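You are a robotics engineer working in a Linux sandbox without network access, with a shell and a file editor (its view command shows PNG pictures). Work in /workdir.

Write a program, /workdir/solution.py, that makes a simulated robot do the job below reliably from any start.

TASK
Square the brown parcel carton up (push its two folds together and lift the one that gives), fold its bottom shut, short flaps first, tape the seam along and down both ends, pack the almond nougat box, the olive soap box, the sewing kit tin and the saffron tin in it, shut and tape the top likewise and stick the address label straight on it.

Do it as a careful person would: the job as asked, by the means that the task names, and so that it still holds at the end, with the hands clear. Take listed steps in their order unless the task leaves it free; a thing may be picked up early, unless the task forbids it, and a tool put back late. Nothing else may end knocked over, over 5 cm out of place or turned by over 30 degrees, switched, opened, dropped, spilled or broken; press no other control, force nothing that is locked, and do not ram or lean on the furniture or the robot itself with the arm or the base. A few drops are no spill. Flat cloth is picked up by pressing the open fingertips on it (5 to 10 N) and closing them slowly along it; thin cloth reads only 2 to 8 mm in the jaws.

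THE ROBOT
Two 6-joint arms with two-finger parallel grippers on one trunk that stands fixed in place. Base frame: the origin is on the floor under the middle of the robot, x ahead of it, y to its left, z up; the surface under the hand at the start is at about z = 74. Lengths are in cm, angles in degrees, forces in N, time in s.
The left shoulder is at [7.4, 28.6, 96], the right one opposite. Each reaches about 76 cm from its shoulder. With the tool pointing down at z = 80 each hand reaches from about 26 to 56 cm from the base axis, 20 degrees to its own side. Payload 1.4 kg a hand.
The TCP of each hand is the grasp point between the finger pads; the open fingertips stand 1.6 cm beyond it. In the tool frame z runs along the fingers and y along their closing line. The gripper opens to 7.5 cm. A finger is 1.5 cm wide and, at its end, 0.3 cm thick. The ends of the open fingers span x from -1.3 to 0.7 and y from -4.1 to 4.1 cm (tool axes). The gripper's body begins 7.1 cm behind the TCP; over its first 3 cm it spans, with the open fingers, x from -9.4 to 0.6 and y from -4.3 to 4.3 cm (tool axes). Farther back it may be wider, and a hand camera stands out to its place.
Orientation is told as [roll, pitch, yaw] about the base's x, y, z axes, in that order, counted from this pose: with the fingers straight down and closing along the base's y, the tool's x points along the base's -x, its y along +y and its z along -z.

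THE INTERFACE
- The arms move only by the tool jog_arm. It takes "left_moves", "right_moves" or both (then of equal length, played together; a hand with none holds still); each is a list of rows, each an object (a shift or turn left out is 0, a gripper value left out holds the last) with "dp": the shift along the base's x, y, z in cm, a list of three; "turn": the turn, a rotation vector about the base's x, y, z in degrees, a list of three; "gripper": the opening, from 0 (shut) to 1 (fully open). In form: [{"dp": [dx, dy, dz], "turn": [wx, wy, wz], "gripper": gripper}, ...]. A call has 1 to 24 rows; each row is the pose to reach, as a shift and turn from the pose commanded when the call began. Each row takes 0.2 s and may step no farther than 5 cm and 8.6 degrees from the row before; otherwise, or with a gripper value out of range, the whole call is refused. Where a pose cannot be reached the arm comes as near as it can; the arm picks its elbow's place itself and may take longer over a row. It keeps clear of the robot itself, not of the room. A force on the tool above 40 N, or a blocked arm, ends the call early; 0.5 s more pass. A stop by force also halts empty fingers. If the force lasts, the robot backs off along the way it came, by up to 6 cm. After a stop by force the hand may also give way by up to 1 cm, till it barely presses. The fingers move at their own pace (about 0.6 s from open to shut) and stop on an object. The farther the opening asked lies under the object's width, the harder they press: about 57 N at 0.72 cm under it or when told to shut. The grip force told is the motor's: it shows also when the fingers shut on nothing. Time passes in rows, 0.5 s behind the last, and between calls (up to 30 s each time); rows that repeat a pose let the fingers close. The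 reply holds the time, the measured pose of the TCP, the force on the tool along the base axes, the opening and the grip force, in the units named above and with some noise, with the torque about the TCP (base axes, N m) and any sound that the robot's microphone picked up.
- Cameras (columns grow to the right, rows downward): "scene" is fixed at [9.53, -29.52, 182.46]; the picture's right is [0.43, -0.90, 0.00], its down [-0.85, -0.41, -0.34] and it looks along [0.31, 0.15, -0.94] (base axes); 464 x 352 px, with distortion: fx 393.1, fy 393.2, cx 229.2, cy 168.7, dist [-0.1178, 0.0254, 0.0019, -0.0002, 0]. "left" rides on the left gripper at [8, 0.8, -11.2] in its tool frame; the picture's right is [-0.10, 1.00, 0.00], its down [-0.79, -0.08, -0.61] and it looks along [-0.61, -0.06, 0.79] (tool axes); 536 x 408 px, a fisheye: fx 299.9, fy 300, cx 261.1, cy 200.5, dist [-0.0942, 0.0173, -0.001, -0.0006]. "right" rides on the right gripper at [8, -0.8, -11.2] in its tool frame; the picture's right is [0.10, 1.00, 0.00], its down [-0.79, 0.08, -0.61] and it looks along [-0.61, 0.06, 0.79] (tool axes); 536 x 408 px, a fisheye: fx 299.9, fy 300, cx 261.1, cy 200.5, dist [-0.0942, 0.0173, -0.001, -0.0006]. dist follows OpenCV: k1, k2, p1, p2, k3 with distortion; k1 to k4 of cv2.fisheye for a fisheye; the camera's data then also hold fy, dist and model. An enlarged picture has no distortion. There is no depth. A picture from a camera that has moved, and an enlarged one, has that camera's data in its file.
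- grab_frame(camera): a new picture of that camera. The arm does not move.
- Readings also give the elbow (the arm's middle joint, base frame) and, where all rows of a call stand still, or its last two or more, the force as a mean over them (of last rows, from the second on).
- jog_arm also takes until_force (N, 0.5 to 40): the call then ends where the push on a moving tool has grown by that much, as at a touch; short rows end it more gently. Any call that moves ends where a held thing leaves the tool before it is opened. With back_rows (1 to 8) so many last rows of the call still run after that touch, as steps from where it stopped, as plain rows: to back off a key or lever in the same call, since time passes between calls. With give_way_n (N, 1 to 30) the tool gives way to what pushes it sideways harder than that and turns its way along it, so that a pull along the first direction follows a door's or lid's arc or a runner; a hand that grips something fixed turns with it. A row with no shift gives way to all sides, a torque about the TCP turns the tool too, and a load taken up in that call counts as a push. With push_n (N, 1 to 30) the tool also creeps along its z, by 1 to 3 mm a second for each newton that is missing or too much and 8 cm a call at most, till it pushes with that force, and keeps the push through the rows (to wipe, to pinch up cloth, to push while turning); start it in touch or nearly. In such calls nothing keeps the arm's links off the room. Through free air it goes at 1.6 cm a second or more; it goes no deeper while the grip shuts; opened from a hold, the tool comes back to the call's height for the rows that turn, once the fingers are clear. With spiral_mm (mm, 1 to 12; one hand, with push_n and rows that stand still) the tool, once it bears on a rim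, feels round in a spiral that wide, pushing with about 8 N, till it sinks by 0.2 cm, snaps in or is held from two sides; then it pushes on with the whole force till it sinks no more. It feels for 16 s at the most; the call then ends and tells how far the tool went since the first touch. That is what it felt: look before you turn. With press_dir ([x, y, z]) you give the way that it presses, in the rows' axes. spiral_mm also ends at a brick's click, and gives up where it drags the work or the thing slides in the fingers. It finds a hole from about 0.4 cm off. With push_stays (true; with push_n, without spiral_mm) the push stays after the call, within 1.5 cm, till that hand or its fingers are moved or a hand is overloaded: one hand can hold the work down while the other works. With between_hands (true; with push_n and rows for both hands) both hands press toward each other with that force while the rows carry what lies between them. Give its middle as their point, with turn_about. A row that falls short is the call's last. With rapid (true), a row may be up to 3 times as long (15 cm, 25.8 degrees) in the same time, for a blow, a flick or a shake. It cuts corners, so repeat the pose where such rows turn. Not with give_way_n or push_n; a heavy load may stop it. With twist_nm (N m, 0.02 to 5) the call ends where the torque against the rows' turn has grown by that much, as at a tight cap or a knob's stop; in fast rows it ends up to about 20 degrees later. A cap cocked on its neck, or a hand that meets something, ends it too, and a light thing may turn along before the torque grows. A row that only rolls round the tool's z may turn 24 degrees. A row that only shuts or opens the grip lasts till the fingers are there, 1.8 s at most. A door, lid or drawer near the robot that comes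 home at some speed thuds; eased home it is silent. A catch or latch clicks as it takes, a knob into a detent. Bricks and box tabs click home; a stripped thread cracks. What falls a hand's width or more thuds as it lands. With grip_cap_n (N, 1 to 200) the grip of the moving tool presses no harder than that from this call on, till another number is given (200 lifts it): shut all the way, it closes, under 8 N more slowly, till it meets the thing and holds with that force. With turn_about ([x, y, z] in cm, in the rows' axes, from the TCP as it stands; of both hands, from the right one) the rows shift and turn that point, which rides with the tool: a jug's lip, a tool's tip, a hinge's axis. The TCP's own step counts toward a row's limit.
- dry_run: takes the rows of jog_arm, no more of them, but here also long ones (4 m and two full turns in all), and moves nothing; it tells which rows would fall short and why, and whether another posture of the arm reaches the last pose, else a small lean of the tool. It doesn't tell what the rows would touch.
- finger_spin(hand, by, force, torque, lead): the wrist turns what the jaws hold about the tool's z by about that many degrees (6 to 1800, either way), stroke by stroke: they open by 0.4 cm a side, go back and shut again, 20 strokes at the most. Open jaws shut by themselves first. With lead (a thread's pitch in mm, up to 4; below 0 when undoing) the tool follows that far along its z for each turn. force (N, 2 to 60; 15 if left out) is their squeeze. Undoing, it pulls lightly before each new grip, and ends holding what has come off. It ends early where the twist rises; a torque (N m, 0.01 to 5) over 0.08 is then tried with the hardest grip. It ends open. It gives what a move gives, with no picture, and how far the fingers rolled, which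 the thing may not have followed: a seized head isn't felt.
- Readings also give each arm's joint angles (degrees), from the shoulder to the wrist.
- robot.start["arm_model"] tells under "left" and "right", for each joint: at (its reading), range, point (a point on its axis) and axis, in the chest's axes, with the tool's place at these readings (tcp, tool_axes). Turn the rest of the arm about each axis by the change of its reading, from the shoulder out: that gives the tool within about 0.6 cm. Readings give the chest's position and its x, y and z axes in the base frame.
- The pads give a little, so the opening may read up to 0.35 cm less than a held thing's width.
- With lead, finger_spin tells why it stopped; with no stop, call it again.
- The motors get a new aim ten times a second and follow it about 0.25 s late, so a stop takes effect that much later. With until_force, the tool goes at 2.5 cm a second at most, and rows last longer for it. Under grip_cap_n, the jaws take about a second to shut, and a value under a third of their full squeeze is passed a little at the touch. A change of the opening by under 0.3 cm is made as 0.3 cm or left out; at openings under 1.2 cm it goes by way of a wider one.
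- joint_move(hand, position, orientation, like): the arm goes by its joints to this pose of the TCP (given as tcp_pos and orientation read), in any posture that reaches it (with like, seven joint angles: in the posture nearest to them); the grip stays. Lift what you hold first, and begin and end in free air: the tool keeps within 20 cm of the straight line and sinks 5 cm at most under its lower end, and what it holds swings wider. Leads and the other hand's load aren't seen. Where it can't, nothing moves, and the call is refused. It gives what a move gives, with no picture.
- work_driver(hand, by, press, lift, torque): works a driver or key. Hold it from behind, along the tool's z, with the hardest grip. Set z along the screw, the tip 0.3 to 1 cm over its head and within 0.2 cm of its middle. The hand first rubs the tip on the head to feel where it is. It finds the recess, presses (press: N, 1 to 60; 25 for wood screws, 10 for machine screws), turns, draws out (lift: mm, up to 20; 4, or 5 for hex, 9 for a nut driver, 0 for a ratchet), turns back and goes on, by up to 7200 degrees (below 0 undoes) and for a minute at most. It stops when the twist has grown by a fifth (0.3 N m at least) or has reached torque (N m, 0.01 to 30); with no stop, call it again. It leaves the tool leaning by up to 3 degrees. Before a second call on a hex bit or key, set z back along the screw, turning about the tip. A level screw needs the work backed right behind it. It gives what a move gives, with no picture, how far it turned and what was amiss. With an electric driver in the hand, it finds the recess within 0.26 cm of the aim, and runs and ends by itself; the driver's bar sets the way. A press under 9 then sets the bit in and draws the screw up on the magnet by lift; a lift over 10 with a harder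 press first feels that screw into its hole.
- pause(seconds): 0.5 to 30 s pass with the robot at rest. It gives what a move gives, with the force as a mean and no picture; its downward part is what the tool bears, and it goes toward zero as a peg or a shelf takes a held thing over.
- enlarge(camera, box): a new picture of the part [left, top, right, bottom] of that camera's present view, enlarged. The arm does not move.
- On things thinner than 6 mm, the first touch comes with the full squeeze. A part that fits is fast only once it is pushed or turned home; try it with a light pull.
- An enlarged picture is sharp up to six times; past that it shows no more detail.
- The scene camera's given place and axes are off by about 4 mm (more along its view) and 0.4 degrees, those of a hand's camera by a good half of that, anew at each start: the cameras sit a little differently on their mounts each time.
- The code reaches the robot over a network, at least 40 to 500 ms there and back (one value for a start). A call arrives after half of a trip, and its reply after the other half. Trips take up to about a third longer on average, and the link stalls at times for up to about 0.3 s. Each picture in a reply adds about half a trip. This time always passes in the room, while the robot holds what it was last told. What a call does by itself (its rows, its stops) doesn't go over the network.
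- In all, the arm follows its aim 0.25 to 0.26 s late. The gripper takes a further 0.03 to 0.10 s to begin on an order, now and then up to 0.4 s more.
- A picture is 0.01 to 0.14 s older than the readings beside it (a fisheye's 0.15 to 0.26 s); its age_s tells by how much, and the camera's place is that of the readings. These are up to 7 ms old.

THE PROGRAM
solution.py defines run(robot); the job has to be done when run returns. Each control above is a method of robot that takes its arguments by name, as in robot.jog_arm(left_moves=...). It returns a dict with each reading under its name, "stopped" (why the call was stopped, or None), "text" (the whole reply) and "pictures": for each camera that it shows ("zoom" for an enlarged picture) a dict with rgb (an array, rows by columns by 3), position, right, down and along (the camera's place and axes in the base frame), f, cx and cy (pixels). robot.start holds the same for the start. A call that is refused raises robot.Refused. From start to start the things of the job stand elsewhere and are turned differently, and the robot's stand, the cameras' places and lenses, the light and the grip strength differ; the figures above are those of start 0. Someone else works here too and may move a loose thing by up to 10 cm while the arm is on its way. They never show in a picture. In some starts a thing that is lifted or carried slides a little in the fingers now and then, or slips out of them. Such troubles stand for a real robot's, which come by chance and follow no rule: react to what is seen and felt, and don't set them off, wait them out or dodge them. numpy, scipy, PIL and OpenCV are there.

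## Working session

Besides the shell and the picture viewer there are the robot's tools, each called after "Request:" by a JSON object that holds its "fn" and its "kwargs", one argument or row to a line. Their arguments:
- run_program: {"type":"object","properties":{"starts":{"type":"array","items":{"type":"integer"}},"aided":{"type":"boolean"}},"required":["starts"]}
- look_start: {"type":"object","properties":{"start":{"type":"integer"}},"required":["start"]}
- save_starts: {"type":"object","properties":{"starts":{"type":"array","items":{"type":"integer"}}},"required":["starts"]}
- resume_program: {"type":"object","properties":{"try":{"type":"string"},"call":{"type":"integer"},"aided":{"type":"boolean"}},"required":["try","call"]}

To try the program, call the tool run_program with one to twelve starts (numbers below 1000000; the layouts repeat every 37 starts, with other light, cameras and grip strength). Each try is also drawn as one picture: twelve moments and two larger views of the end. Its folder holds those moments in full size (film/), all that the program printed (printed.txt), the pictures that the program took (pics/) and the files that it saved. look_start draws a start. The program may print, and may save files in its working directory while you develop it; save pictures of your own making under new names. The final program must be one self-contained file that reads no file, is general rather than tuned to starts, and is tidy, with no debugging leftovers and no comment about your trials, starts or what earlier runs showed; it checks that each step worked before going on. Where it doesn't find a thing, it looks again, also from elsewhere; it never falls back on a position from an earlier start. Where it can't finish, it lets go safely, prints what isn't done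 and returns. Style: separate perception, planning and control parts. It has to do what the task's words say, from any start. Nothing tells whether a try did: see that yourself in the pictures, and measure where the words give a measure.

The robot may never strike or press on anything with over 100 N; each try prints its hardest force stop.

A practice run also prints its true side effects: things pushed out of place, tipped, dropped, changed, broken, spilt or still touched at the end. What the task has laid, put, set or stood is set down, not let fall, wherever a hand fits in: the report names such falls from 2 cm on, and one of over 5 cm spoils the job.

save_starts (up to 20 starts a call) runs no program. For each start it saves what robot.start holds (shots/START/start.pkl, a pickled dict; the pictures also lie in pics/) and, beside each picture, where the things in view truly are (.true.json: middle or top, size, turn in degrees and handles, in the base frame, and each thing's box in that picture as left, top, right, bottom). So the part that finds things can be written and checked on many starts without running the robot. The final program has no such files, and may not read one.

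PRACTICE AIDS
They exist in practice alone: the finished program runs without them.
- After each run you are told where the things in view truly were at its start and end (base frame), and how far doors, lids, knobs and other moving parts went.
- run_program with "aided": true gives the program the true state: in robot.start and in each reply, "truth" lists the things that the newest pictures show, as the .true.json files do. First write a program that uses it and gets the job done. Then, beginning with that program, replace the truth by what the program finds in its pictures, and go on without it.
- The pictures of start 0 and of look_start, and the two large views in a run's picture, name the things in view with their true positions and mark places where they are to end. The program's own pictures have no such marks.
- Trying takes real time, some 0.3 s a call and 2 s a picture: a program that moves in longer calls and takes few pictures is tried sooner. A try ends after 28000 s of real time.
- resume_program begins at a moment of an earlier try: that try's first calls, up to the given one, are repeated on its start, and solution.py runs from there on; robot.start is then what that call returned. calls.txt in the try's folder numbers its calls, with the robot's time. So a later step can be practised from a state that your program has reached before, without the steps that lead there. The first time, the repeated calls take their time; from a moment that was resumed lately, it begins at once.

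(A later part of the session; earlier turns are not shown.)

```bash
cd /workdir; cat prog/d_plan.py; cat prog/b_things.py
```

```text
# ======================================================================================
# Planning: the robot is a set of balls, the room a set of blocks
# ======================================================================================

FINGER_END = np.array([(x, y, 1.6) for x in (-1.3, 0.7) for y in (-0.3, 0.3)])
FINGER = ((1.6, -1.3, 0.2), (0.0, -1.8, 0.6), (-1.5, -2.5, 1.2), (-3.5, -4.5, 1.8), (-5.5, -7.3, 2.4))  # z, x, thickness
HAND_BODY = np.array(
    [(x, y, -8.6, 1.5) for x in (-7.9, -4.4, -0.9) for y in (-2.8, 0, 2.8)]
    + [(x, y, -7.2, 0.1) for x in (-9.3, -7, -4.4, -2, 0.5) for y in (-4.2, 4.2)]
    + [(-9.3, y, -7.2, 0.1) for y in (-2, 0, 2)]
    + [(-4.4, 0, -12.5, 3.7), (-4.4, 0, -16.6, 3.7), (1, 0, -12, 1.7), (4, 0, -12, 1.5), (8, 0, -11.7, 2.0)])
WRIST_BODY = np.array([(7.4, 0, 6.5, 3.0), (0, 0, 0, 3.7)] + [(9.8, y, z, 0.5) for y in (-2.4, 2.4) for z in (6.5, 9)])
UPPER_ARM_BODY = np.array([(0, 0, z, 4.2) for z in (0, 7, 14, 20, 26.4)])
FOREARM_BODY = np.array([(x, 0, 6, 3.7) for x in (3, 7, 11, 15, 20, 24.5)])


def finger_balls(opening, tips):
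    return np.array([(x, side * (opening / 2 + thick), z, 0.1) for z, back, thick in FINGER[0 if tips else 2:]
                     for x in (0.6, back / 2, back) for side in (-1, 1)])


class Body:
    """One arm with its hand at some opening, and whatever it holds (balls in the tool frame)."""

    def __init__(self, hand, opening=0.0, held=None, tips=True):
        self.hand = hand
        self.tool = np.vstack([finger_balls(opening, tips), HAND_BODY] + ([] if held is None else [held]))

    def at_joints(self, q):
        _, shoulder, elbow, pitch, _, tcp = arm_frames(self.hand, q)
        return np.vstack([placed(tcp, self.tool), placed(pitch, WRIST_BODY), placed(elbow, FOREARM_BODY),
                          placed(shoulder, UPPER_ARM_BODY)])

    def at(self, T):
        return self.at_joints(joints_for(self.hand, T)[0])


def limbs(hand, T, opening):
    """The parts of an arm, each as balls whose hull covers it in a picture."""
    _, shoulder, elbow, pitch, _, _ = arm_frames(hand, joints_for(hand, T)[0])
    fingers = finger_balls(opening, True)
    return ([placed(T, part) for part in (fingers[::2], fingers[1::2], HAND_BODY[:-4], HAND_BODY[-5:-3], HAND_BODY[-3:])]
            + [placed(pitch, WRIST_BODY), placed(elbow, FOREARM_BODY), placed(shoulder, UPPER_ARM_BODY)])


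TRUNK = [np.array([(x, y, 84, 0) for x in (-10, 15.5) for y in (-48, 48)]), np.array([(-8, 0, 86, 4), (-8, 0, 150, 4)])]


class Obstacles:
    """Blocks, and the balls of the other arm, to keep clear of."""

    def __init__(self, blocks, balls=None):
        self.middles = np.array([T[:3, 3] for T, _ in blocks])
        self.axes = np.array([T[:3, :3] for T, _ in blocks])
        self.halves = np.array([half for _, half in blocks])
        self.balls = balls

    def gap(self, balls):
        d = np.abs((balls[None, :, :3] - self.middles[:, None]) @ self.axes) - self.halves[:, None]
        least = (np.linalg.norm(np.maximum(d, 0), axis=2) + np.minimum(d.max(axis=2), 0) - balls[:, 3]).min()
        return least if self.balls is None else min(least, arms_gap(balls, self.balls))


def arms_gap(A, B):
    return (cdist(A[:, :3], B[:, :3]) - A[:, 3:] - B[:, 3]).min() - 1.0


def margin(body, stroke, enough=-99.0):
    """The least room (cm) that a stroke of (pose, obstacles) leaves to them and to the arm's limits."""
    solved = [joints_for(body.hand, T) for T, _ in stroke]
    least = min(spare for _, spare in solved) / 4
    for (q, _), (_, obstacles) in zip(solved, stroke):
        if least < enough:
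            break
        least = min(least, obstacles.gap(body.at_joints(q)))
    return least


def best_of(body, options, stroke, ample=1.5):
    """Of (cost, choice) options the choice whose stroke leaves most room for the least cost, and that room."""
    score, found = -99.0, (None, -99.0)
    for cost, choice in sorted(options, key=lambda option: option[0]):
        if ample - cost <= score:
            break
        room = margin(body, stroke(choice), score + cost)
        if min(room, ample) - cost > score:
            score, found = min(room, ample) - cost, (choice, room)
    return found


def touching(point, R, push):
    """TCP pose with the foremost corner of the shut fingertips, along push, at this point."""
    ahead = FINGER_END @ (R.T @ np.asarray(push, float))
    weight = np.exp(6 * (ahead - ahead.max()) / np.linalg.norm(push))
    return pose(np.asarray(point, float) - R @ (weight @ FINGER_END / weight.sum()), R)


def tip_at(point, R):
    return pose(np.asarray(point, float) - R @ FINGER_END.mean(axis=0), R)


def pushing(hand, point, R, push, force):
    """Command that has the shut fingertips push along push with this force at this point."""
    return pressing(hand, touching(point, R, push), force * unit(push), point)


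def joint_line(qa, qb, every):
    n = max(1, math.ceil(np.abs((qb - qa) * vec(1.6, 1.5, 1.2, 1, 1, 0.8)).max() / every))
    return [qa + (qb - qa) * k / n for k in range(1, n + 1)]


def rest_pose(hand):
    """Folded up, where the arm hides little of the table."""
    return pose((24, 29, 108), down(0, 30)) if hand == "left" else pose((18, -50, 106), down(-55, 30))


def plan_rest(room, hand, eye):
    """Where an arm hides least of the work from a camera at this place."""
    sights = np.array([(x, y, z) for x in range(26, 63, 6) for y in range(-48, 53, 5) for z in (TABLE, TABLE + 15)])
    worth = np.where(np.hypot(sights[:, 0] - 42, sights[:, 1] - 2) < 21, 1.0, 0.15 * (sights[:, 2] == TABLE))
    lines = (sights - eye) / np.linalg.norm(sights - eye, axis=1, keepdims=True)
    body, obstacles, side = Body(hand, 7.5), Obstacles(room.blocks()), -MIRROR[hand]

    def cost(T):
        (q, spare), balls = joints_for(hand, T), body.at(T)
        offsets = balls[:, :3] - eye
        hidden = ((offsets ** 2).sum(axis=1) - (lines @ offsets.T) ** 2 < (balls[:, 3] + 1.5) ** 2).any(axis=1)
        cramped = spare < 10 or obstacles.gap(balls[:-len(UPPER_ARM_BODY)]) < 4 or side * T[1, 3] < 22
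        return worth @ hidden + np.abs(q - usual).sum() / 40 + 1000 * cramped

    usual = joints_for(hand, rest_pose(hand))[0]
    return min([rest_pose(hand)] + [pose(vec(*ARM_FOOT[hand][:2], z) + radius * heading(side * turn), down(side * turn, lean))
                                    for turn in range(-20, 126, 18) for radius in (18, 26, 36, 46)
                                    for z in (98, 106, 120, 134) for lean in (0, 30, 70)], key=cost)


def within_reach(hand, T, spare=0.5):
    """A pose near this one, rather turned than shifted, that keeps the joints this far within their limits."""
    if reach(hand, T) > 0.6 * spare:
        return T
    nears = [T]
    for _ in range(8):
        q = joints_for(hand, pose(T[:3, 3], nears[-1][:3, :3]))[0]
        nears.append(arm_frames(hand, np.clip(q, JOINT_LOW + spare, JOINT_HIGH - spare))[-1])
    return min(nears[1:], key=lambda near: np.dot(apart(near, T), (1, 0.12)))


def route(body, A, B, obstacles):
    """Joint way points from A to B through free air, and the room by which the way falls short."""
    hand = body.hand
    poses = [A, B]
    for T in (A, B):
        back = T @ pose((0, 0, -7))
        poses += [within_reach(hand, each, 5) for each in (back, shifted(back, 10 * EZ), *(shifted(T, up * EZ) for up in (6, 13, 22)))]
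    side = -MIRROR[hand]
    poses += [rest_pose(hand)] + [pose((x, side * y, z), down(side * (y - 30), lean))
                                  for x, y, z, lean in ((36, 28, 100, 10), (38, 26, 112, 55), (42, 8, 112, 55))]
    solved = [joints_for(hand, T) for T in poses]
    nodes = [np.clip(q, JOINT_LOW, JOINT_HIGH) for k, (q, spare) in enumerate(solved) if k < 2 or spare > 1]
    ends = [(T[:3, 3], obstacles.gap(body.at_joints(q))) for T, q in zip((A, B), nodes)]

    def lack(qa, qb):
        worst = 0.0
        for q in joint_line(qa, qb, 4.0):
            tcp = arm_frames(hand, q)[-1][:3, 3]
            wanted = min([3.5] + [gap - 0.4 + 0.12 * np.linalg.norm(tcp - p) for p, gap in ends])
            worst = max(worst, wanted - obstacles.gap(body.at_joints(q)))
        return worst

    lacks = {}
    costs = np.array([[np.abs(qa - qb).max() + 0.3 * np.abs(qa - qb).sum() + 5 for qb in nodes] for qa in nodes])
    while True:
        before = dijkstra(costs, indices=0, return_predecessors=True)[1]
        way = [1]
        while way[0] != 0:
            way.insert(0, before[way[0]])
        edges = list(zip(way, way[1:]))
        unknown = [edge for edge in edges if edge not in lacks]
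        if not unknown:
            return [nodes[k] for k in way], max(lacks[edge] for edge in edges)
        for i, j in unknown:
            lacks[i, j] = lacks[j, i] = lack(nodes[i], nodes[j])
            costs[i, j] = costs[j, i] = costs[i, j] + 400 * lacks[i, j] + 1000 * (lacks[i, j] > 1)


# ======================================================================================
# The things of the job. A block is a (frame, half sizes) pair, a ball (x, y, z, radius)
# ======================================================================================

def block(T, size):
    return T, np.asarray(size, float) / 2


def span(low, high):
    return block(pose((vec(*low) + vec(*high)) / 2), vec(*high) - vec(*low))


def placed(T, balls):
    return np.column_stack([apply(T, balls[:, :3]), balls[:, 3]])


def level(x, y, z, yaw):
    return pose((x, y, z), rot(EZ, yaw))


LONG, SHORT, WALL, FLAP, CARD, FLAT = 24.35, 17.35, 10.1, 8.5, 0.35, 41.2
TOP, END = WALL / 2 + CARD, (LONG + CARD) / 2
SIDES = {"left": (EY, LONG), "right": (-EY, LONG), "far": (EX, SHORT), "near": (-EX, SHORT)}


class Carton:
    """The squared carton. Its frame lies amid the walls, y along the long ones, z along the tube.

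    place is (x, y, yaw, tilt): at tilt 0 it lies with its +z end to the robot, at 90 it stands.
    upper and lower hold how far the flaps at its +z and -z ends are folded in (90: shut),
    skew by how much the tube falls short of square."""

    def __init__(self, place, upper=0.0, lower=0.0, skew=0.0):
        self.place, self.lower, self.skew = vec(*place), lower, skew
        self.upper = dict(upper) if isinstance(upper, dict) else dict.fromkeys(SIDES, upper)
        x, y, self.yaw, tilt = self.place
        height = (SHORT + CARD) / 2 * cosd(tilt) + (TOP if lower else WALL / 2 + FLAP) * sind(tilt)
        self.T = pose((x, y, TABLE + height), rot(EZ, self.yaw) @ rot(EY, tilt - 90))

    def moved(self, place):
        return Carton(place, self.upper, self.lower, self.skew)

    def folded(self, **angles):
        return Carton(self.place, {**self.upper, **angles}, self.lower, self.skew)

    def shut(self):
        return Carton(self.place, 90, self.lower)

    def outward(self, side):
        return self.T[:3, :3] @ SIDES[side][0]

    def flap_frame(self, side, angle, end=1):
        """Frame on a flap's crease: z along the flap, x out of its outer face."""
        out, across = SIDES[side]
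        x, z = out * cosd(angle) + end * EZ * sind(angle), end * EZ * cosd(angle) - out * sind(angle)
        axes, shear = np.column_stack([x, np.cross(z, x), z]), rot(EZ, -self.skew)
        if side in ("near", "far"):
            return self.T @ pose(shear @ out * across / 2 + end * EZ * TOP, axes)
        return self.T @ pose(out * across / 2 + end * EZ * WALL / 2, shear @ axes)

    def blocks(self, without=()):
        found = []
        for side, (out, across) in SIDES.items():
            width = LONG + SHORT - across
            found.append(block(self.flap_frame(side, 0) @ pose((0, 0, -WALL / 2)), (CARD, width, WALL)))
            flaps = [self.flap_frame(side, self.lower, -1)] + [self.flap_frame(side, self.upper[side])] * (side not in without)
            found += [block(frame @ pose((0, 0, FLAP / 2)), (CARD, width, FLAP)) for frame in flaps]
        return found


# The tape gun's frame has x from the handle to the roller and z along the roller.
ROLLER, ROLLER_RADIUS, ROLL, HANDLE = vec(14.1, -5.1, 0), 1.25, vec(3.7, 0.9, 0), vec(-9.0, -1.7, 0)
GUN_WEIGHT, GUN_MIDDLE, GUN_HEIGHT, HANDLE_WIDTH = 4.0, vec(2, 0, 0), 5.8, 2.2
GUN_BODY = np.array([(x, -1.7, 0, 1.6) for x in (-14, -11, -8, -5)] + [(9.5, -4, 0, 2.9)]
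                    + [(3.7 + 3.4 * cosd(a), 0.9 + 3.4 * sind(a), z, 2.0) for a in range(0, 360, 45) for z in (-0.9, 0.9)])


def gun_blocks(gun):
    return [block(gun @ pose(middle), size) for middle, size in
            ((HANDLE, (13, 3, 3)), (ROLL, (11, 11, GUN_HEIGHT)), ((12, -3.5, 0), (7, 6, GUN_HEIGHT)))]


# A good's frame lies in its middle, y along its length.
NOUGAT, SOAP, SEWING, SAFFRON = "almond nougat box", "olive soap box", "sewing kit tin", "saffron tin"
GOODS = {NOUGAT: (5.0, 12.5, 2.6), SOAP: (5.4, 8.5, 3.4), SEWING: (5.6, 9.2, 2.4), SAFFRON: (4.6, 6.6, 2.4)}

# The label's frame lies in its middle, x along its length away from the end that overhangs the feeder.
LABEL, FEEDER_HEIGHT = vec(11.4, 7.6), 7.5


def feeder_blocks(label):
    return [block(label @ pose((2.7, 0, -FEEDER_HEIGHT / 2 - 0.1)), (11.8, 12, FEEDER_HEIGHT))]


LEAFLET_LEAN = 32.0


def leaflet_blocks(foot, end):
    """The leaflets that lean back behind the work, from the left end of their foot on to the right."""
    return [block(pose((foot, end - 50, TABLE), rot(EY, LEAFLET_LEAN)) @ pose((5, 0, 15.5)), (10, 100, 31.5))]


TRUNK_FRONT = 17.0


class Room:
    """What is known to stand around: lists of blocks by name, the poses of loose things, and the carton."""

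    def __init__(self):
        self.things = {"table": [span((17, -120, 60), (120, 80, TABLE))],
                       "trunk": [span((-20, -52, 60), (TRUNK_FRONT, 52, 86)), span((-20, -5, 60), (-1, 5, 170))],
                       "wall": [span((-40, 42, 60), (120, 90, 170))]}
        self.poses, self.carton, self.near_edge, self.gun_home = {}, None, 17.0, None

    def put(self, name, T):
        self.poses[name] = T
        self.things[name] = ([block(T, GOODS[name])] if name in GOODS else gun_blocks(T) if name == "gun" else
                             feeder_blocks(T) if name == "label" else [block(T, (WALL + 2 * FLAP, FLAT, 2))])

    def take(self, name):
        self.things.pop(name, None)
        return self.poses[name]

    def blocks(self, without=()):
        found = [b for name, blocks in self.things.items() if name not in without for b in blocks]
        if self.carton is not None and "carton" not in without:
            found += self.carton.blocks(without)
        return found
```

```bash
cd /workdir; cat prog/d_strokes.py
```

```text
def around(room, carton, without=(), balls=None):
    """Obstacles with the carton at another place or folded otherwise."""
    return Obstacles(room.blocks(("carton", *without)) + carton.blocks(without), balls)


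def tool_options(yaw=0.0, lean=10.0, side=0.0):
    """Tool orientations as (cost, rotation); the nearer to the one named, the cheaper."""
    return [(abs(dy) / 120 + abs(dl) / 80 + abs(ds) / 80, down(yaw + dy, lean + dl, side + ds))
            for dy in (0, -15, 15, -30, 30, -50, 50, -75, 75) for dl in (0, -15, 15, 30, 45)
            for ds in (0, -10, 10, -25, 25, -45, 45) if abs(side + ds) <= 65 and lean + dl <= 80]


CAMERA_PLACE = vec(8, 0, -11.2)


def viewing(target, distance, bearing, pitch, pan=0.0):
    """TCP pose whose camera sees the target, past the fingertips, from this distance, bearing and pitch."""
    along = heading(bearing) * cosd(pitch) - EZ * sind(pitch)
    R = down(bearing + pan, 72 - pitch)
    return pose(np.asarray(target, float) - distance * along - R @ CAMERA_PLACE, R)


def plan_viewing(room, hand, target, distance, pitch=65, bearing=None):
    """A pose for looking at the target that the arm can take, from as near this pitch and bearing as may be."""
    obstacles = Obstacles(room.blocks())
    bearing = yaw_of(target - ARM_FOOT[hand]) if bearing is None else bearing
    options = [(abs(turn) / 60 + abs(steeper) / 30 + abs(pan) / 50, (bearing + turn, pitch + steeper, pan))
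               for turn in (0, -15, 15, -30, 30, -45, 45) for steeper in (0, -10, 10, -20, -30) for pan in (0, -20, 20, -40, 40)]
    return viewing(target, distance, *best_of(Body(hand, 7.5), options, lambda view: [(viewing(target, distance, *view), obstacles)], 2.5)[0])


def plan_inspection(room, hand, balls, count=7):
    """Poses in postures as unlike as may be, in the order of a short tour, from which a hand's camera sees the flat carton."""
    target, body = room.poses["flat"][:3, 3], Body(hand)
    obstacles = Obstacles(room.blocks() + [span((20, -90, 60), (120, 90, TABLE + 4))], balls)
    postures = []
    for turn, pitch, distance, roll in itertools.product(range(-90, 91, 15), (42, 55, 70, 84), (27, 34, 43), range(-120, 121, 20)):
        T = viewing(target, distance, yaw_of(target - ARM_FOOT[hand]) + turn, pitch)
        q, spare = joints_for(hand, turn_about(target, target - apply(T, CAMERA_PLACE), roll) @ T)
        if spare > 5 and -40 < q[0] < 95 and abs(q[4] - 90) < 70 and obstacles.gap(body.at_joints(q)) > 5:
            postures.append(q)
    if len(postures) < count:
        raise Failure("the flat carton lies out of the arms' reach")
    places, chosen, tour = np.multiply(postures, (2, 2, 2, 1, 1, 0.7)), [0], [joints_for(hand, rest_pose(hand))[0]]
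    while len(chosen) < count:
        chosen.append(np.argmax(cdist(places, places[chosen]).min(axis=1)))
    while chosen:
        chosen.sort(key=lambda k: np.abs(postures[k] - tour[-1]).max())
        tour.append(postures[chosen.pop(0)])
    return [arm_frames(hand, q)[-1] for q in tour[1:]]


# --------------------------------------------------------------------------------------
# Squaring the flat carton up
# --------------------------------------------------------------------------------------

def opened(left, angle):
    """The right fold of a carton that lies with its left fold here and is opened by this angle."""
    return left + vec(0, -24 - 17 * cosd(angle), 17 * sind(angle) + 0.5)


def reaching(hand, point, yaw=0.0, side=0.0, least=6.0):
    """Fingers as nearly down as the arm allows with its fingertips at this point."""
    leans = least + np.arange(0, 54, 2.0)
    spares = [min(reach(hand, tip_at(point, down(yaw, lean, side))), 9.0) for lean in leans]
    return down(yaw, leans[np.argmax(spares)], side)


def squeezing(left, right, force, yaw=0.0, leans=(0, 0), down_forces=(2, 0)):
    """Commands that push the folds at these points together."""
    way, commands = unit(right - left), {}
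    for hand, fold, lean, bearing in zip(HANDS, (left, right), leans, down_forces):
        point = fold + 0.4 * MIRROR[hand] * way
        T = tip_at(point, reaching(hand, point, yaw, MIRROR[hand] * lean))
        commands[hand] = pressing(hand, T, -MIRROR[hand] * force * way - bearing * EZ, point)
    return commands


def beside_folds(flat, offset, z):
    """Poses with the fingertips just outside the flat carton's folds, off their middles by offset."""
    left = apply(flat, (offset, FLAT / 2 + 1.3, z))
    return squeezing(left, left - (FLAT + 2.6) * flat[:3, 1], 0, yaw_of(flat[:3, 0]), down_forces=(0, 0))


def plan_fold_hold(room, flat):
    """How far off the middle of the folds the fingers find most room."""
    obstacles = Obstacles(room.blocks(("table", "flat")))
    return max((0, -1.5, 1.5, -3, 3), key=lambda offset: -abs(offset) / 6 + min(1.0, *(
        margin(Body(hand), [(T, obstacles)]) for hand, T in beside_folds(flat, offset, 0).items())))


def unfolding(left, angle, force):
    """Commands that follow the carton as it opens; the right hand ends by pressing its corner over."""
    right = opened(left, angle)
    way = unit(right - left)
    behind = left + 0.4 * EY + np.interp(angle, (35, 50), (0, 1.3)) * EZ
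    R = reaching("right", right, 0, np.interp(angle, (28, 50, 100, 150), (-8, 3, -35, -35)), 8 + min(angle, 100) / 10)
    return {"left": pressing("left", tip_at(behind, reaching("left", behind, 0, -np.interp(angle, (40, 100), (29, 48)))),
                             force * way - np.interp(angle, (30, 40), (1.5, 0)) * EZ, behind),
            "right": pressing("right", pose(right - R @ vec(-0.3, 0.6, 0), R),
                              -force * way - np.interp(angle, (80, 100), (0, 3)) * EZ, right)}


def squaring_places(room):
    """Where the left fold lies while the carton is popped open, and while it is pressed over."""
    obstacles = Obstacles(room.blocks(("table", "flat")))

    def rating(x, y, outline):
        section = np.vstack([np.linspace(a, b, 6) for a, b in zip(outline, outline[1:])])
        balls = np.array([(x + dx, y + dy, TABLE + z, 0) for dy, z in section for dx in np.linspace(-13.5, 13.5, 7)])
        return min(obstacles.gap(balls), 2.5) - max(room.near_edge + 6 - x, 0)

    xs, ys = np.arange(34.0, 50), np.arange(-12.0, 24)
    over, popping = [(12, 12), (0, 0), (-24, 0), (-34, 12)], [(9, 5), (4, 0), (0, 0), (-24, 0), (-42, 6)]
    x, end = max(itertools.product(xs, ys), key=lambda p: rating(*p, over) - abs(p[0] - 43) / 8 - abs(p[1] - 12) / 15)
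    start = max(ys[ys < end + 9], key=lambda y: rating(x, y, popping) - abs(y - 18) / 15)
    return vec(x, start, TABLE), vec(x, end, TABLE)


# --------------------------------------------------------------------------------------
# Moving the carton
# --------------------------------------------------------------------------------------

def glide(carton, place, count):
    """The carton on its way to another place, always just on the table."""
    return [carton.moved(between) for between in np.linspace(carton.place, place, count)]


def flap_hold(carton, slant, along, flip, tip=0.0, off=0.0):
    """TCP pose at the far upper flap; the hand may slant along the flap and tip outward from it."""
    R = rot(EY, tip) @ tool_axes(-cosd(slant) * EZ - sind(slant) * EY, flip * EX)
    return carton.flap_frame("far", 0) @ pose((0, along, FLAP - 2.3 - max(tip, 0) / 30 + off), R)


def plan_carry(room, cartons):
    """The hand that holds the far flap, and its poses before, at and after these placings of the carton."""
    obstacles = [around(room, carton) for carton in cartons]
    tilts = [carton.place[3] for carton in cartons]

    def poses(grip, first, last):
        tips = [max(first + tilts[0] - tilt, 0) + last * max(tilt / 30 - 2, 0) for tilt in tilts]
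        return ([flap_hold(cartons[0], *grip, tips[0], 6.5)] + [flap_hold(c, *grip, tip) for c, tip in zip(cartons, tips)]
                + [flap_hold(cartons[-1], *grip, last, 6.0)])

    options = [(abs(slant) / 150 + abs(along) / 12 + first / 150 - last / 40, ((slant, along, flip), first, last))
               for slant in range(-60, 61, 10) for along in (0, 3, -3) for flip in (1, -1)
               for first in ((12, 24, 36) if tilts[0] < 45 else (0,)) for last in (0, -12)]
    choice, _ = best_of(Body("right", 6.0), options,
                        lambda choice: list(zip(poses(*choice), [obstacles[0], *obstacles, obstacles[-1]])), 1.4)
    return poses(*choice)


def end_hold(hand, R, middle, yaw, force, out=0.0):
    """Command that sets the shut fingertips on an end wall. The hand turns half as far as the carton."""
    inward = MIRROR[hand] * heading(yaw + 90)
    point = middle - inward * (LONG / 2 + 0.1 + out)
    return pressing(hand, touching(point, rot(EZ, yaw / 2) @ R, inward), force * inward + 0.04 * force * EZ, point)


def plan_end_holds(room, stations):
    """A function for both hands' commands that hold the carton by its ends at these (middle, carton) stations."""
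    obstacles = [around(room, carton) for _, carton in stations]
    axes = {hand: best_of(Body(hand, tips=False), tool_options(0, 10, MIRROR[hand] * 55), lambda R: [
        (end_hold(hand, R, middle, carton.yaw, 0, out), each)
        for (middle, carton), each in zip(stations, obstacles) for out in (0, 3)], 1.2)[0] for hand in HANDS}
    return lambda *station: {hand: end_hold(hand, axes[hand], *station) for hand in HANDS}


def outline(carton):
    """Balls along the edges of the carton's walls and flaps."""
    return np.vstack([placed(T, np.array([(0, a * half[1], b * half[2], 0) for a in np.linspace(-1, 1, 7) for b in (-1, 1)]))
                      for T, half in carton.blocks()])


def free_place(room, carton, room_wanted):
    """The place near this carton's that leaves it this much room on the table."""
    obstacles, balls = Obstacles(room.blocks(("table", "carton"))), outline(carton)

    def rating(shift):
        overhang = max(room.near_edge + 9 - carton.place[0] - shift[0], 0)
        return min(obstacles.gap(balls + vec(*shift, 0, 0)), room_wanted) - overhang - np.hypot(*shift) / 5

    return carton.place + vec(*max(itertools.product(range(-6, 7), repeat=2), key=rating), 0, 0)


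# --------------------------------------------------------------------------------------
# Folding flaps
# --------------------------------------------------------------------------------------

def crease_force(side, angle, rest=-5.0):
    """The force near a flap's tip that bends it to this angle, if left alone it stands at rest."""
    torque = np.interp(angle, (12, 90), (2.1, 2.45)) * (LONG + SHORT - SIDES[side][1])
    return torque * np.clip((angle - rest) / (17 if rest < 10 else 28), 0, 1) / np.interp(angle, (50, 100), (7.2, 6.3))


def pointing(carton, side, turn, skew, lean):
    """Tool orientation at a flap: turned about the fingers, skewed along the crease and leaning inward."""
    inward = -carton.outward(side)
    return rot(np.cross(inward, EZ), lean) @ rot(inward, skew) @ down(yaw_of(inward) + turn)


def creasing(carton, hand, side, style, angle, force=0.0, low=False):
    """Command to press on a flap at this angle, near its tip or low. The style is an early and a late pointing."""
    early, late = np.reshape(style, (2, 3))
    turn, skew, lean = early + np.interp(angle, (15, 85), (0, 1)) * (late - early)
    lean -= np.interp(angle, (90, 150), (0, max(lean - 12, 0)))
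    frame = carton.flap_frame(side, angle)
    point = apply(frame, (CARD / 2, 0, 4.0 if low else np.interp(angle, (50, 100), (7.2, 6.3))))
    T = touching(point, pointing(carton, side, turn, skew, lean), -frame[:3, 0])
    return pressing(hand, T, -force * frame[:3, 0] + 0.3 * (0 < angle < 80) * frame[:3, 2], point)


def plan_creasing(room, sides, first, last):
    """A style for each hand with which the two fold their flaps from one angle to the other."""
    carton = room.carton
    stations = [(first, False), (max(first, 5), first < 10), (15, False)] + [(a, False) for a in np.linspace(50, last, 4)]
    blocks = [room.blocks(sides.values() if angle > 0 else ()) for angle, _ in stations]

    def cost(hand, style):
        flank = apply(inv(carton.flap_frame(sides[hand], 5)) @ creasing(carton, hand, sides[hand], 2 * style, 5, 0, True),
                      finger_balls(0, False)[:, :3])
        rubs = np.maximum(0.3 - flank[flank[:, 2] < FLAP + 1, 0], 0).max(initial=0)
        return abs(style[0]) / 200 + abs(style[1]) / 90 + (45 - style[2]) / 120 + 2 * rubs

    styles = list(itertools.product(range(-100, 101, 20), (0, -12, 12, -25, 25, -40, 40), (45, 35, 22)))
    options, plans = {hand: [(cost(hand, style), style) for style in styles] for hand in HANDS}, []
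    for order in (HANDS, HANDS[::-1]):
        beyond = -2.5 * SIDES[sides[order[0]]][0]
        parting = placed(carton.T, np.array([(*beyond + along * np.cross(beyond, EZ) + (TOP + up) * EZ, 0)
                                             for along in range(-3, 4) for up in range(6, 21, 2)]))
        chosen, least, balls = {}, 99.0, [parting] * len(stations)
        for hand in order:
            def poses(style, share):
                return [creasing(carton, hand, sides[hand], style, angle, share * crease_force(sides[hand], angle), low)
                        for angle, low in stations]

            def stroke(style, part):
                return list(zip(poses(style, 0.25), obstacles))[part] + list(zip(poses(style, 1), fellows))[part]

            body, obstacles = Body(hand, tips=False), [Obstacles(each) for each in blocks]
            fellows = [Obstacles(room.things["table"], each) for each in balls]
            early = best_of(body, options[hand], lambda style: stroke(2 * style, slice(3)))[0]
            lates = [(abs(turn) / 250 + abs(turn - early[0]) / 300 + abs(skew) / 90 + abs(35 - lean) / 150, early + (turn, skew, lean))
                     for turn in range(early[0] - 60, early[0] + 61, 20) for skew in (0, -12, 12, -25, 25) for lean in (45, 35, 15, 0)]
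            chosen[hand], spare = best_of(body, lates, lambda style: stroke(style, slice(3, None)))
            least, balls = min(least, spare + (hand == order[0])), [body.at(T) for T in poses(chosen[hand], 1)]
        plans.append((least, chosen))
    return max(plans, key=lambda plan: plan[0])[1]


def twisting(carton, hand, side, grip, angle, torque=0.0, off=0.0):
    """Command to pinch a flap and turn it in. The grip is (slant, along, lever, flip)."""
    slant, along, lever, flip = grip
    frame = carton.flap_frame(side, angle)
    out, on, up = frame[:3, :3].T
    T = pose(apply(frame, (0, along, lever)), tool_axes(sind(slant) * on - cosd(slant) * up, flip * out)) @ pose((0, 0, -off))
    return exerting(hand, T, [(torque * out, frame[:3, 3]), (-torque * out, frame[:3, 3] + up), (-torque / 20 * EZ, frame[:3, 3])])


def plan_twisting(room, hand, side, last, balls):
    """The grip on a flap that keeps the hand clear of the room and of the other arm."""
    stations = [(angle, off, around(room, room.carton.folded(**{side: angle}), (), balls))
                for angle, off in ((0, 5), (0, 0), (30, 0), (last, 0), (0.6 * last, 5))]
    width = LONG + SHORT - SIDES[side][1]
    options = [(abs(slant) / 200 + abs(share) / 3 + abs(6.5 - lever) / 3, (slant, share * width, lever, flip))
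               for slant in (*range(-90, -39, 10), *range(-35, 36, 5), *range(40, 91, 10))
               for share in (0, -0.12, 0.12, -0.24, 0.24, -0.35, 0.35) for lever in (7, 6, 5) for flip in (1, -1)
               if FLAP - lever + 1.6 * cosd(slant) > 3]
    return best_of(Body(hand, 3.6), options, lambda grip: [
        (twisting(room.carton, hand, side, grip, angle, off=off), obstacles) for angle, off, obstacles in stations], 1.7)[0]


def holding(carton, style, force=0.0):
    """Command for the left hand to keep the left short flap under the long ones."""
    frame = carton.flap_frame("left", 100)
    return pushing("left", apply(frame, (CARD / 2, 0, style[3])), pointing(carton, "left", *style[:3]), -frame[:3, 0], force)


def plan_holding(room, last):
    """The style of that hold which leaves most room to the long flaps as they are turned in."""
    stages = [around(room, room.carton.folded(near=angle, far=angle), ("left", "right")) for angle in (0, 30, last)]
    options = [(abs(turn) / 200 + abs(skew) / 100 + abs(lean - 35) / 100 + (6 - lever) / 8, (turn, skew, lean, lever))
               for turn in range(-60, 61, 15) for skew in (0, -10, 10) for lean in (10, 20, 35, 45, 55) for lever in (6, 4.5)]
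    return best_of(Body("left", tips=False), options, lambda style: [(holding(room.carton, style), each) for each in stages])[0]


# --------------------------------------------------------------------------------------
# Taping. The tape runs along the carton's -y: up the first wall, over the top, down the last wall
# --------------------------------------------------------------------------------------

UPRIGHT_GRIP = pose((-10.8, -1.7, -1.2), rot(EY, -9))


def at_handle(point, yaw, lean=0.0, force=0.0):
    """Command for the left hand at the gun's handle, leaning at least this far and bearing this force."""
    return pressing("left", pose(point, reaching("left", point - EZ, yaw, 0, lean)), force * EZ)


# Stations of the roller: (along, drop below the top, face, the gun's tilt, force, distance off the surface)
FIRST_WALL, ON_TOP, LAST_WALL = -90, 0, 90
OVER_FIRST, ABOVE_FIRST = (-END - 1, 0, ON_TOP, -5, 0, 7), (-END, -3, FIRST_WALL, -43, 0, 2.5)
BEFORE_FIRST, ON_FIRST = (-END, 5.5, FIRST_WALL, -44, 0, 2.5), (-END, 5.5, FIRST_WALL, -44, 5)
UP_FIRST_WALL = [(-END, 0.5, FIRST_WALL, -43, 5), (-END, -1, FIRST_WALL, -42, 4.5), (-END, -2.8, FIRST_WALL, -38, 3)]
ONTO_TOP, MIDWAY = (1.5 - END, 0, ON_TOP, -33), (-3, 0, ON_TOP, -22, 6)
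SECOND_HALF = [(3, 0, ON_TOP, 5, 6), (9, 0, ON_TOP, 36, 6), (END - 0.7, 0, ON_TOP, 45, 5)]
OFF_TOP = [(END, 0, ON_TOP, 47, 0, 0.5), (END, -1.5, LAST_WALL, 47, 0, 2)]
BEFORE_LAST = (END, 3.2, LAST_WALL, 47, 0, 2)
DOWN_LAST_WALL = [(END, 3.2, LAST_WALL, 47, 5), (END, 0.9, LAST_WALL, 47, 5), (END, 5.5, LAST_WALL, 47, 5)]
CUT = [(END, 5, LAST_WALL, 26, 4), (END, 4, LAST_WALL, 28, 0, 2.5), (END, -9, LAST_WALL, 15, 0, 2.5)]
FIRST_LEG = [OVER_FIRST, BEFORE_FIRST, ON_FIRST, UP_FIRST_WALL[-1], (*ONTO_TOP, 6), MIDWAY]
LAST_LEG = [MIDWAY, *SECOND_HALF, OFF_TOP[-1], BEFORE_LAST, DOWN_LAST_WALL[-1], CUT[-1]]


def seam_station(carton, along, drop, face, tilt, force=0.0, off=0.0):
    """Gun pose with the roller on the seam's line, and the force with which it presses there."""
    ahead = -carton.T[:3, 1]
    normal = cosd(face) * EZ + sind(face) * ahead
    centre = apply(carton.T, (0, -along, TOP - drop)) + (ROLLER_RADIUS + off) * normal
    x, y = -cosd(tilt) * EZ - sind(tilt) * ahead, -cosd(tilt) * ahead + sind(tilt) * EZ
    return pose(centre, np.column_stack([x, y, np.cross(x, y)])) @ pose(-ROLLER), -force * normal


def rolling(carton, grip, *station):
    """Command for the left hand, which holds the gun with this grip, to press the roller on at a station."""
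    gun, push = seam_station(carton, *station)
    return exerting("left", gun @ grip, [(GUN_WEIGHT * EZ, apply(gun, GUN_MIDDLE)), (push, apply(gun, ROLLER))])


def seam_hold(carton, along, style, force=0.0, off=0.0):
    """Command for the open right hand to press both long flaps down."""
    turn, lean = style
    R = rot(carton.T[:3, 0], lean) @ down(carton.yaw + 90 + turn)
    return pushing("right", apply(carton.T, (0, -along, TOP + off)), R, -EZ, force)


def edge_hold(carton, along, R, force=0.0, off=0.0):
    """Command for the shut right hand to hold the carton down beside the tape."""
    return pushing("right", apply(carton.T, (SHORT / 2 - 2, -along, TOP + off)), R, -EZ, force)


def gun_arm(grip):
    return Body("left", HANDLE_WIDTH, placed(inv(grip), GUN_BODY), tips=False)


def gun_sweep(carton, grip, stations):
    """Balls of the left arm and the gun at these stations, and of the arm as it is commanded there."""
    gun, bare = gun_arm(grip), Body("left", HANDLE_WIDTH, tips=False)
    return np.vstack([gun.at(seam_station(carton, *station)[0] @ grip) for station in stations]
                     + [bare.at(rolling(carton, grip, *station)) for station in stations])


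def plan_taping(room, carton, grip):
    """How the right hand holds the shut carton for the first and for the last leg of the tape."""
    first, last = (Obstacles(room.blocks(("carton",)), gun_sweep(carton, grip, leg)) for leg in (FIRST_LEG, LAST_LEG))
    options = [(abs(along - 3) / 8 + abs(lean - 30) / 80 + abs(turn) / 400, (along, (turn, lean)))
               for along in (1, 3, 5, 7) for lean in (0, 15, 30, 45) for turn in (0, 180)]
    seam = best_of(Body("right", 7.5), options, lambda hold: [
        (seam_hold(carton, *hold, force, off), first) for force, off in ((0, 8), (0, 0), (12, 0))])[0]
    options = [(cost + abs(along) / 12, (along, R)) for along in (0, -4, 4, 7) for cost, R in tool_options(20, 20, 45)]
    edge = best_of(Body("right"), options, lambda hold: [
        (edge_hold(carton, *hold, force, off), last) for force, off in ((0, 3), (0, 0), (12, 0))])[0]
    return seam, edge


class Workplace:
    """Rates places at which the carton, with its lower flaps as given, could be folded and taped."""

    def __init__(self, room, lower):
        gripping = block(room.poses["gun"] @ pose(HANDLE + 14 * EZ), (20, 11, 20))
        self.standing = Obstacles(room.blocks(("table", "carton")) + [gripping])
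        self.taping, self.arm = Obstacles(room.blocks(("carton", "gun"))), gun_arm(UPRIGHT_GRIP)
        self.edges, self.lower = outline(Carton((0, 0, 0, 90), 60, lower)), lower

    def spares(self, place):
        """The room (cm) that is left in each of several respects."""
        ends = (BEFORE_FIRST, ON_FIRST, ABOVE_FIRST, OFF_TOP[-1], BEFORE_LAST, DOWN_LAST_WALL[-1], CUT[-1])
        yield self.standing.gap(placed(level(*place[:2], 0, place[2]), self.edges)) - 0.5
        carton = Carton(place, 90, self.lower)
        for station in ends:
            yield margin(self.arm, [(seam_station(carton, *station)[0] @ UPRIGHT_GRIP, self.taping)]) - 0.5
            yield reach("left", rolling(carton, UPRIGHT_GRIP, *station)) / 3
        if self.lower:
            yield 1 + min(reach("right", T) for T in stowing(carton, *SLOTS[SEWING])) / 4
        sweep = gun_sweep(carton, UPRIGHT_GRIP, ends[3:6])
        yield 1 + max(arms_gap(sweep, Body("right").at(edge_hold(carton, *hold, 12)))
                      for hold in ((0, down(30, 20, 65)), (7, down(30, 40, 30))))


def work_spot(room, lower):
    """Where the carton, with its lower flaps as given, has most room to be folded and taped."""
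    spares = Workplace(room, lower).spares

    def cost(place):
        x, y, yaw, _ = place
        overhang = max(room.near_edge + 13 - x, 0)
        return overhang / 3 + abs(x - 42) / 8 + max(x - 44, 0) / 8 + abs(y - 2) / 20 + abs(yaw + 46) / 40

    score, best = -99.0, None
    for place in sorted(itertools.product(range(37, 50), range(-10, 13), range(-61, -30, 3), [90]), key=cost):
        rating = 1.5 - cost(place)
        if rating <= score:
            break
        for spare in spares(place):
            rating = min(rating, spare - cost(place))
            if rating <= score:
                break
        if rating > score:
            score, best = rating, vec(*place)
    return best


# --------------------------------------------------------------------------------------
# Packing: two stacks, which leave the right short flap room to be folded well over
# --------------------------------------------------------------------------------------

# Where the hand lets go in the carton (across, along, above the floor, lean), and how far off its middle it may hold the good
SLOTS = {NOUGAT: (-4.0, 1.7, 0, 16), SOAP: (3.8, 1.7, 0, 16), SEWING: (-3.8, 1.9, 2.6, 15), SAFFRON: (3.7, 1.7, 3.4, 15)}
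HOLDS = {NOUGAT: (0, -1, -2, -3), SOAP: (0, 1, -1, -2), SEWING: (0, -1, -2), SAFFRON: (0, -1)}


def good_grip(good, size, along, lean, turn=0.0, tilt=0.0):
    """TCP pose at a good, off its middle by along; the hand may be turned against it and tilted sideways."""
    frame = good @ pose((0, 0, 2.0 - size[2] / 2), rot(EZ, 180 * (abs(turn) > 90))) @ pose((0, along, 0))
    return frame @ pose(R=rot(EZ, wrap(turn, 180)) @ rot(EY, tilt) @ down(90, lean))


def stowing(carton, across, along, height, lean):
    """TCP poses above, on the way to and at a slot. The hand enters amid the flaps, tilted away from the wall."""
    amid = 0.17 * lean - 0.9
    return [carton.T @ pose((x, y, z + 3.35 - WALL / 2), rot(EY, -14 * np.sign(across)) @ down(90, tipped))
            for x, y, z, tipped in ((0.4 * across, 2, 20.5, 28), (0.4 * across, amid, 12, lean),
                                    (0.7 * across, amid, 6 + height / 2, lean), (across, along, 3.5 + height * 0.7, lean),
                                    (across, along, height, lean))]


def plan_fetching(room, name):
    """Poses above and at a good with a grip that suits its slot."""
    size, good, obstacles = GOODS[name], room.poses[name], Obstacles(room.blocks((name, "table")))
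    options = [(rank / 8 + abs(more) / 40 + abs(tilt) / 25 + abs(wrap(turn, 180)) / 40, (along, SLOTS[name][3] + more, turn, tilt))
               for rank, along in enumerate(HOLDS[name]) for more in (0, 10, -10, -18, 20, 30)
               for turn in (0, 180, 25, -25, 155, -155) for tilt in (0, -12, 12)]

    def fetching(choice):
        return [shifted(good_grip(good, size, *choice), up * EZ) for up in (6.5, 0)]

    return fetching(best_of(Body("right", 7.5), options, lambda choice: [(T, obstacles) for T in fetching(choice)], 1.0)[0])


# --------------------------------------------------------------------------------------
# Labelling
# --------------------------------------------------------------------------------------

def label_grip(label, turn, flip, pitch, twist=0.0):
    """TCP pose with the jaws above and below the label's free end, from its right side by turn."""
    R = rot(EY, pitch) @ rot(EX, -twist) @ tool_axes(heading(turn), flip * EZ)
    return label @ tip_at((1.5 - LABEL[0] / 2, -1.5 * sind(turn), 0), R)


def label_place(carton, side):
    """Where the label is to lie: on a long flap, along the seam."""
    return carton.T @ pose((side * (SHORT - LABEL[1] - 1.6) / 2, 0, TOP + CARD), rot(EZ, -90))


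def laying(place, turn, flip, pitch, twist, height):
    """TCP pose with the label's far end at its place and the pinched end this high."""
    length = LABEL[0] - 1.5
    ahead = length - math.sqrt(length ** 2 - min(height, 7) ** 2)
    return label_grip(place @ pose((ahead, 0, height)), turn, flip, pitch, twist)


def plan_labelling(room):
    """A grip (turn, flip) on the label, the hand's tilt at the feeder, and the flap and the tilt for laying it."""
    label, body, obstacles, plans = room.poses["label"], Body("left", 4.5), Obstacles(room.blocks()), []
    for grip in itertools.product((0, 20, 35, 50, 65), (1, -1)):
        options = [(pitch / 45 + abs(twist) / 30, (pitch, twist)) for pitch in (0, 10, 20, 30, 40) for twist in (0, 10, 20)]
        tilt, first = best_of(body, options, lambda tilt: [
            (shifted(label_grip(label, *grip, *tilt), up * EZ - back * label[:3, 0]), obstacles) for up, back in ((0.5, 2), (0.5, 4), (11, 0))], 1.0)
        options = [(abs(pitch - 30) / 60 + abs(twist) / 20 + side / 10, (side, pitch, twist))
                   for side in (-1, 1) for pitch in (20, 30, 40, 50) for twist in (0, 10)]
        lay, last = best_of(Body("left", 1.0, tips=False), options, lambda lay: [
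            (laying(label_place(room.carton, lay[0]), *grip, *lay[1:], height), obstacles) for height in (9, 1.2)], 0.8)
        plans.append((min(first, 1.0) + 3 * min(last, 0.2) - tilt[0] / 45 - tilt[1] / 30 - grip[0] / 200, grip, tilt, lay))
    return max(plans)[1:]


def smoothing(place, R, x, y, force=0.0, off=0.0):
    """Command for the shut right hand to press on the label at this point of it."""
    return pushing("right", apply(place, (x, y, off)), R, -EZ, force)


def plan_smoothing(room, place, balls):
    """The right hand's orientation for pressing the label on while the left hand still holds its end."""
    beside, alone = Obstacles(room.blocks(), balls), Obstacles(room.blocks())
    return best_of(Body("right", tips=False), tool_options(20, 15, 25), lambda R: [
        (smoothing(place, R, 9, 0, 0, 6), beside), (smoothing(place, R, 3.5, 0), beside),
        (smoothing(place, R, -4.5, 3), alone), (smoothing(place, R, -4.5, -3), alone)], 1.0)[0]
```

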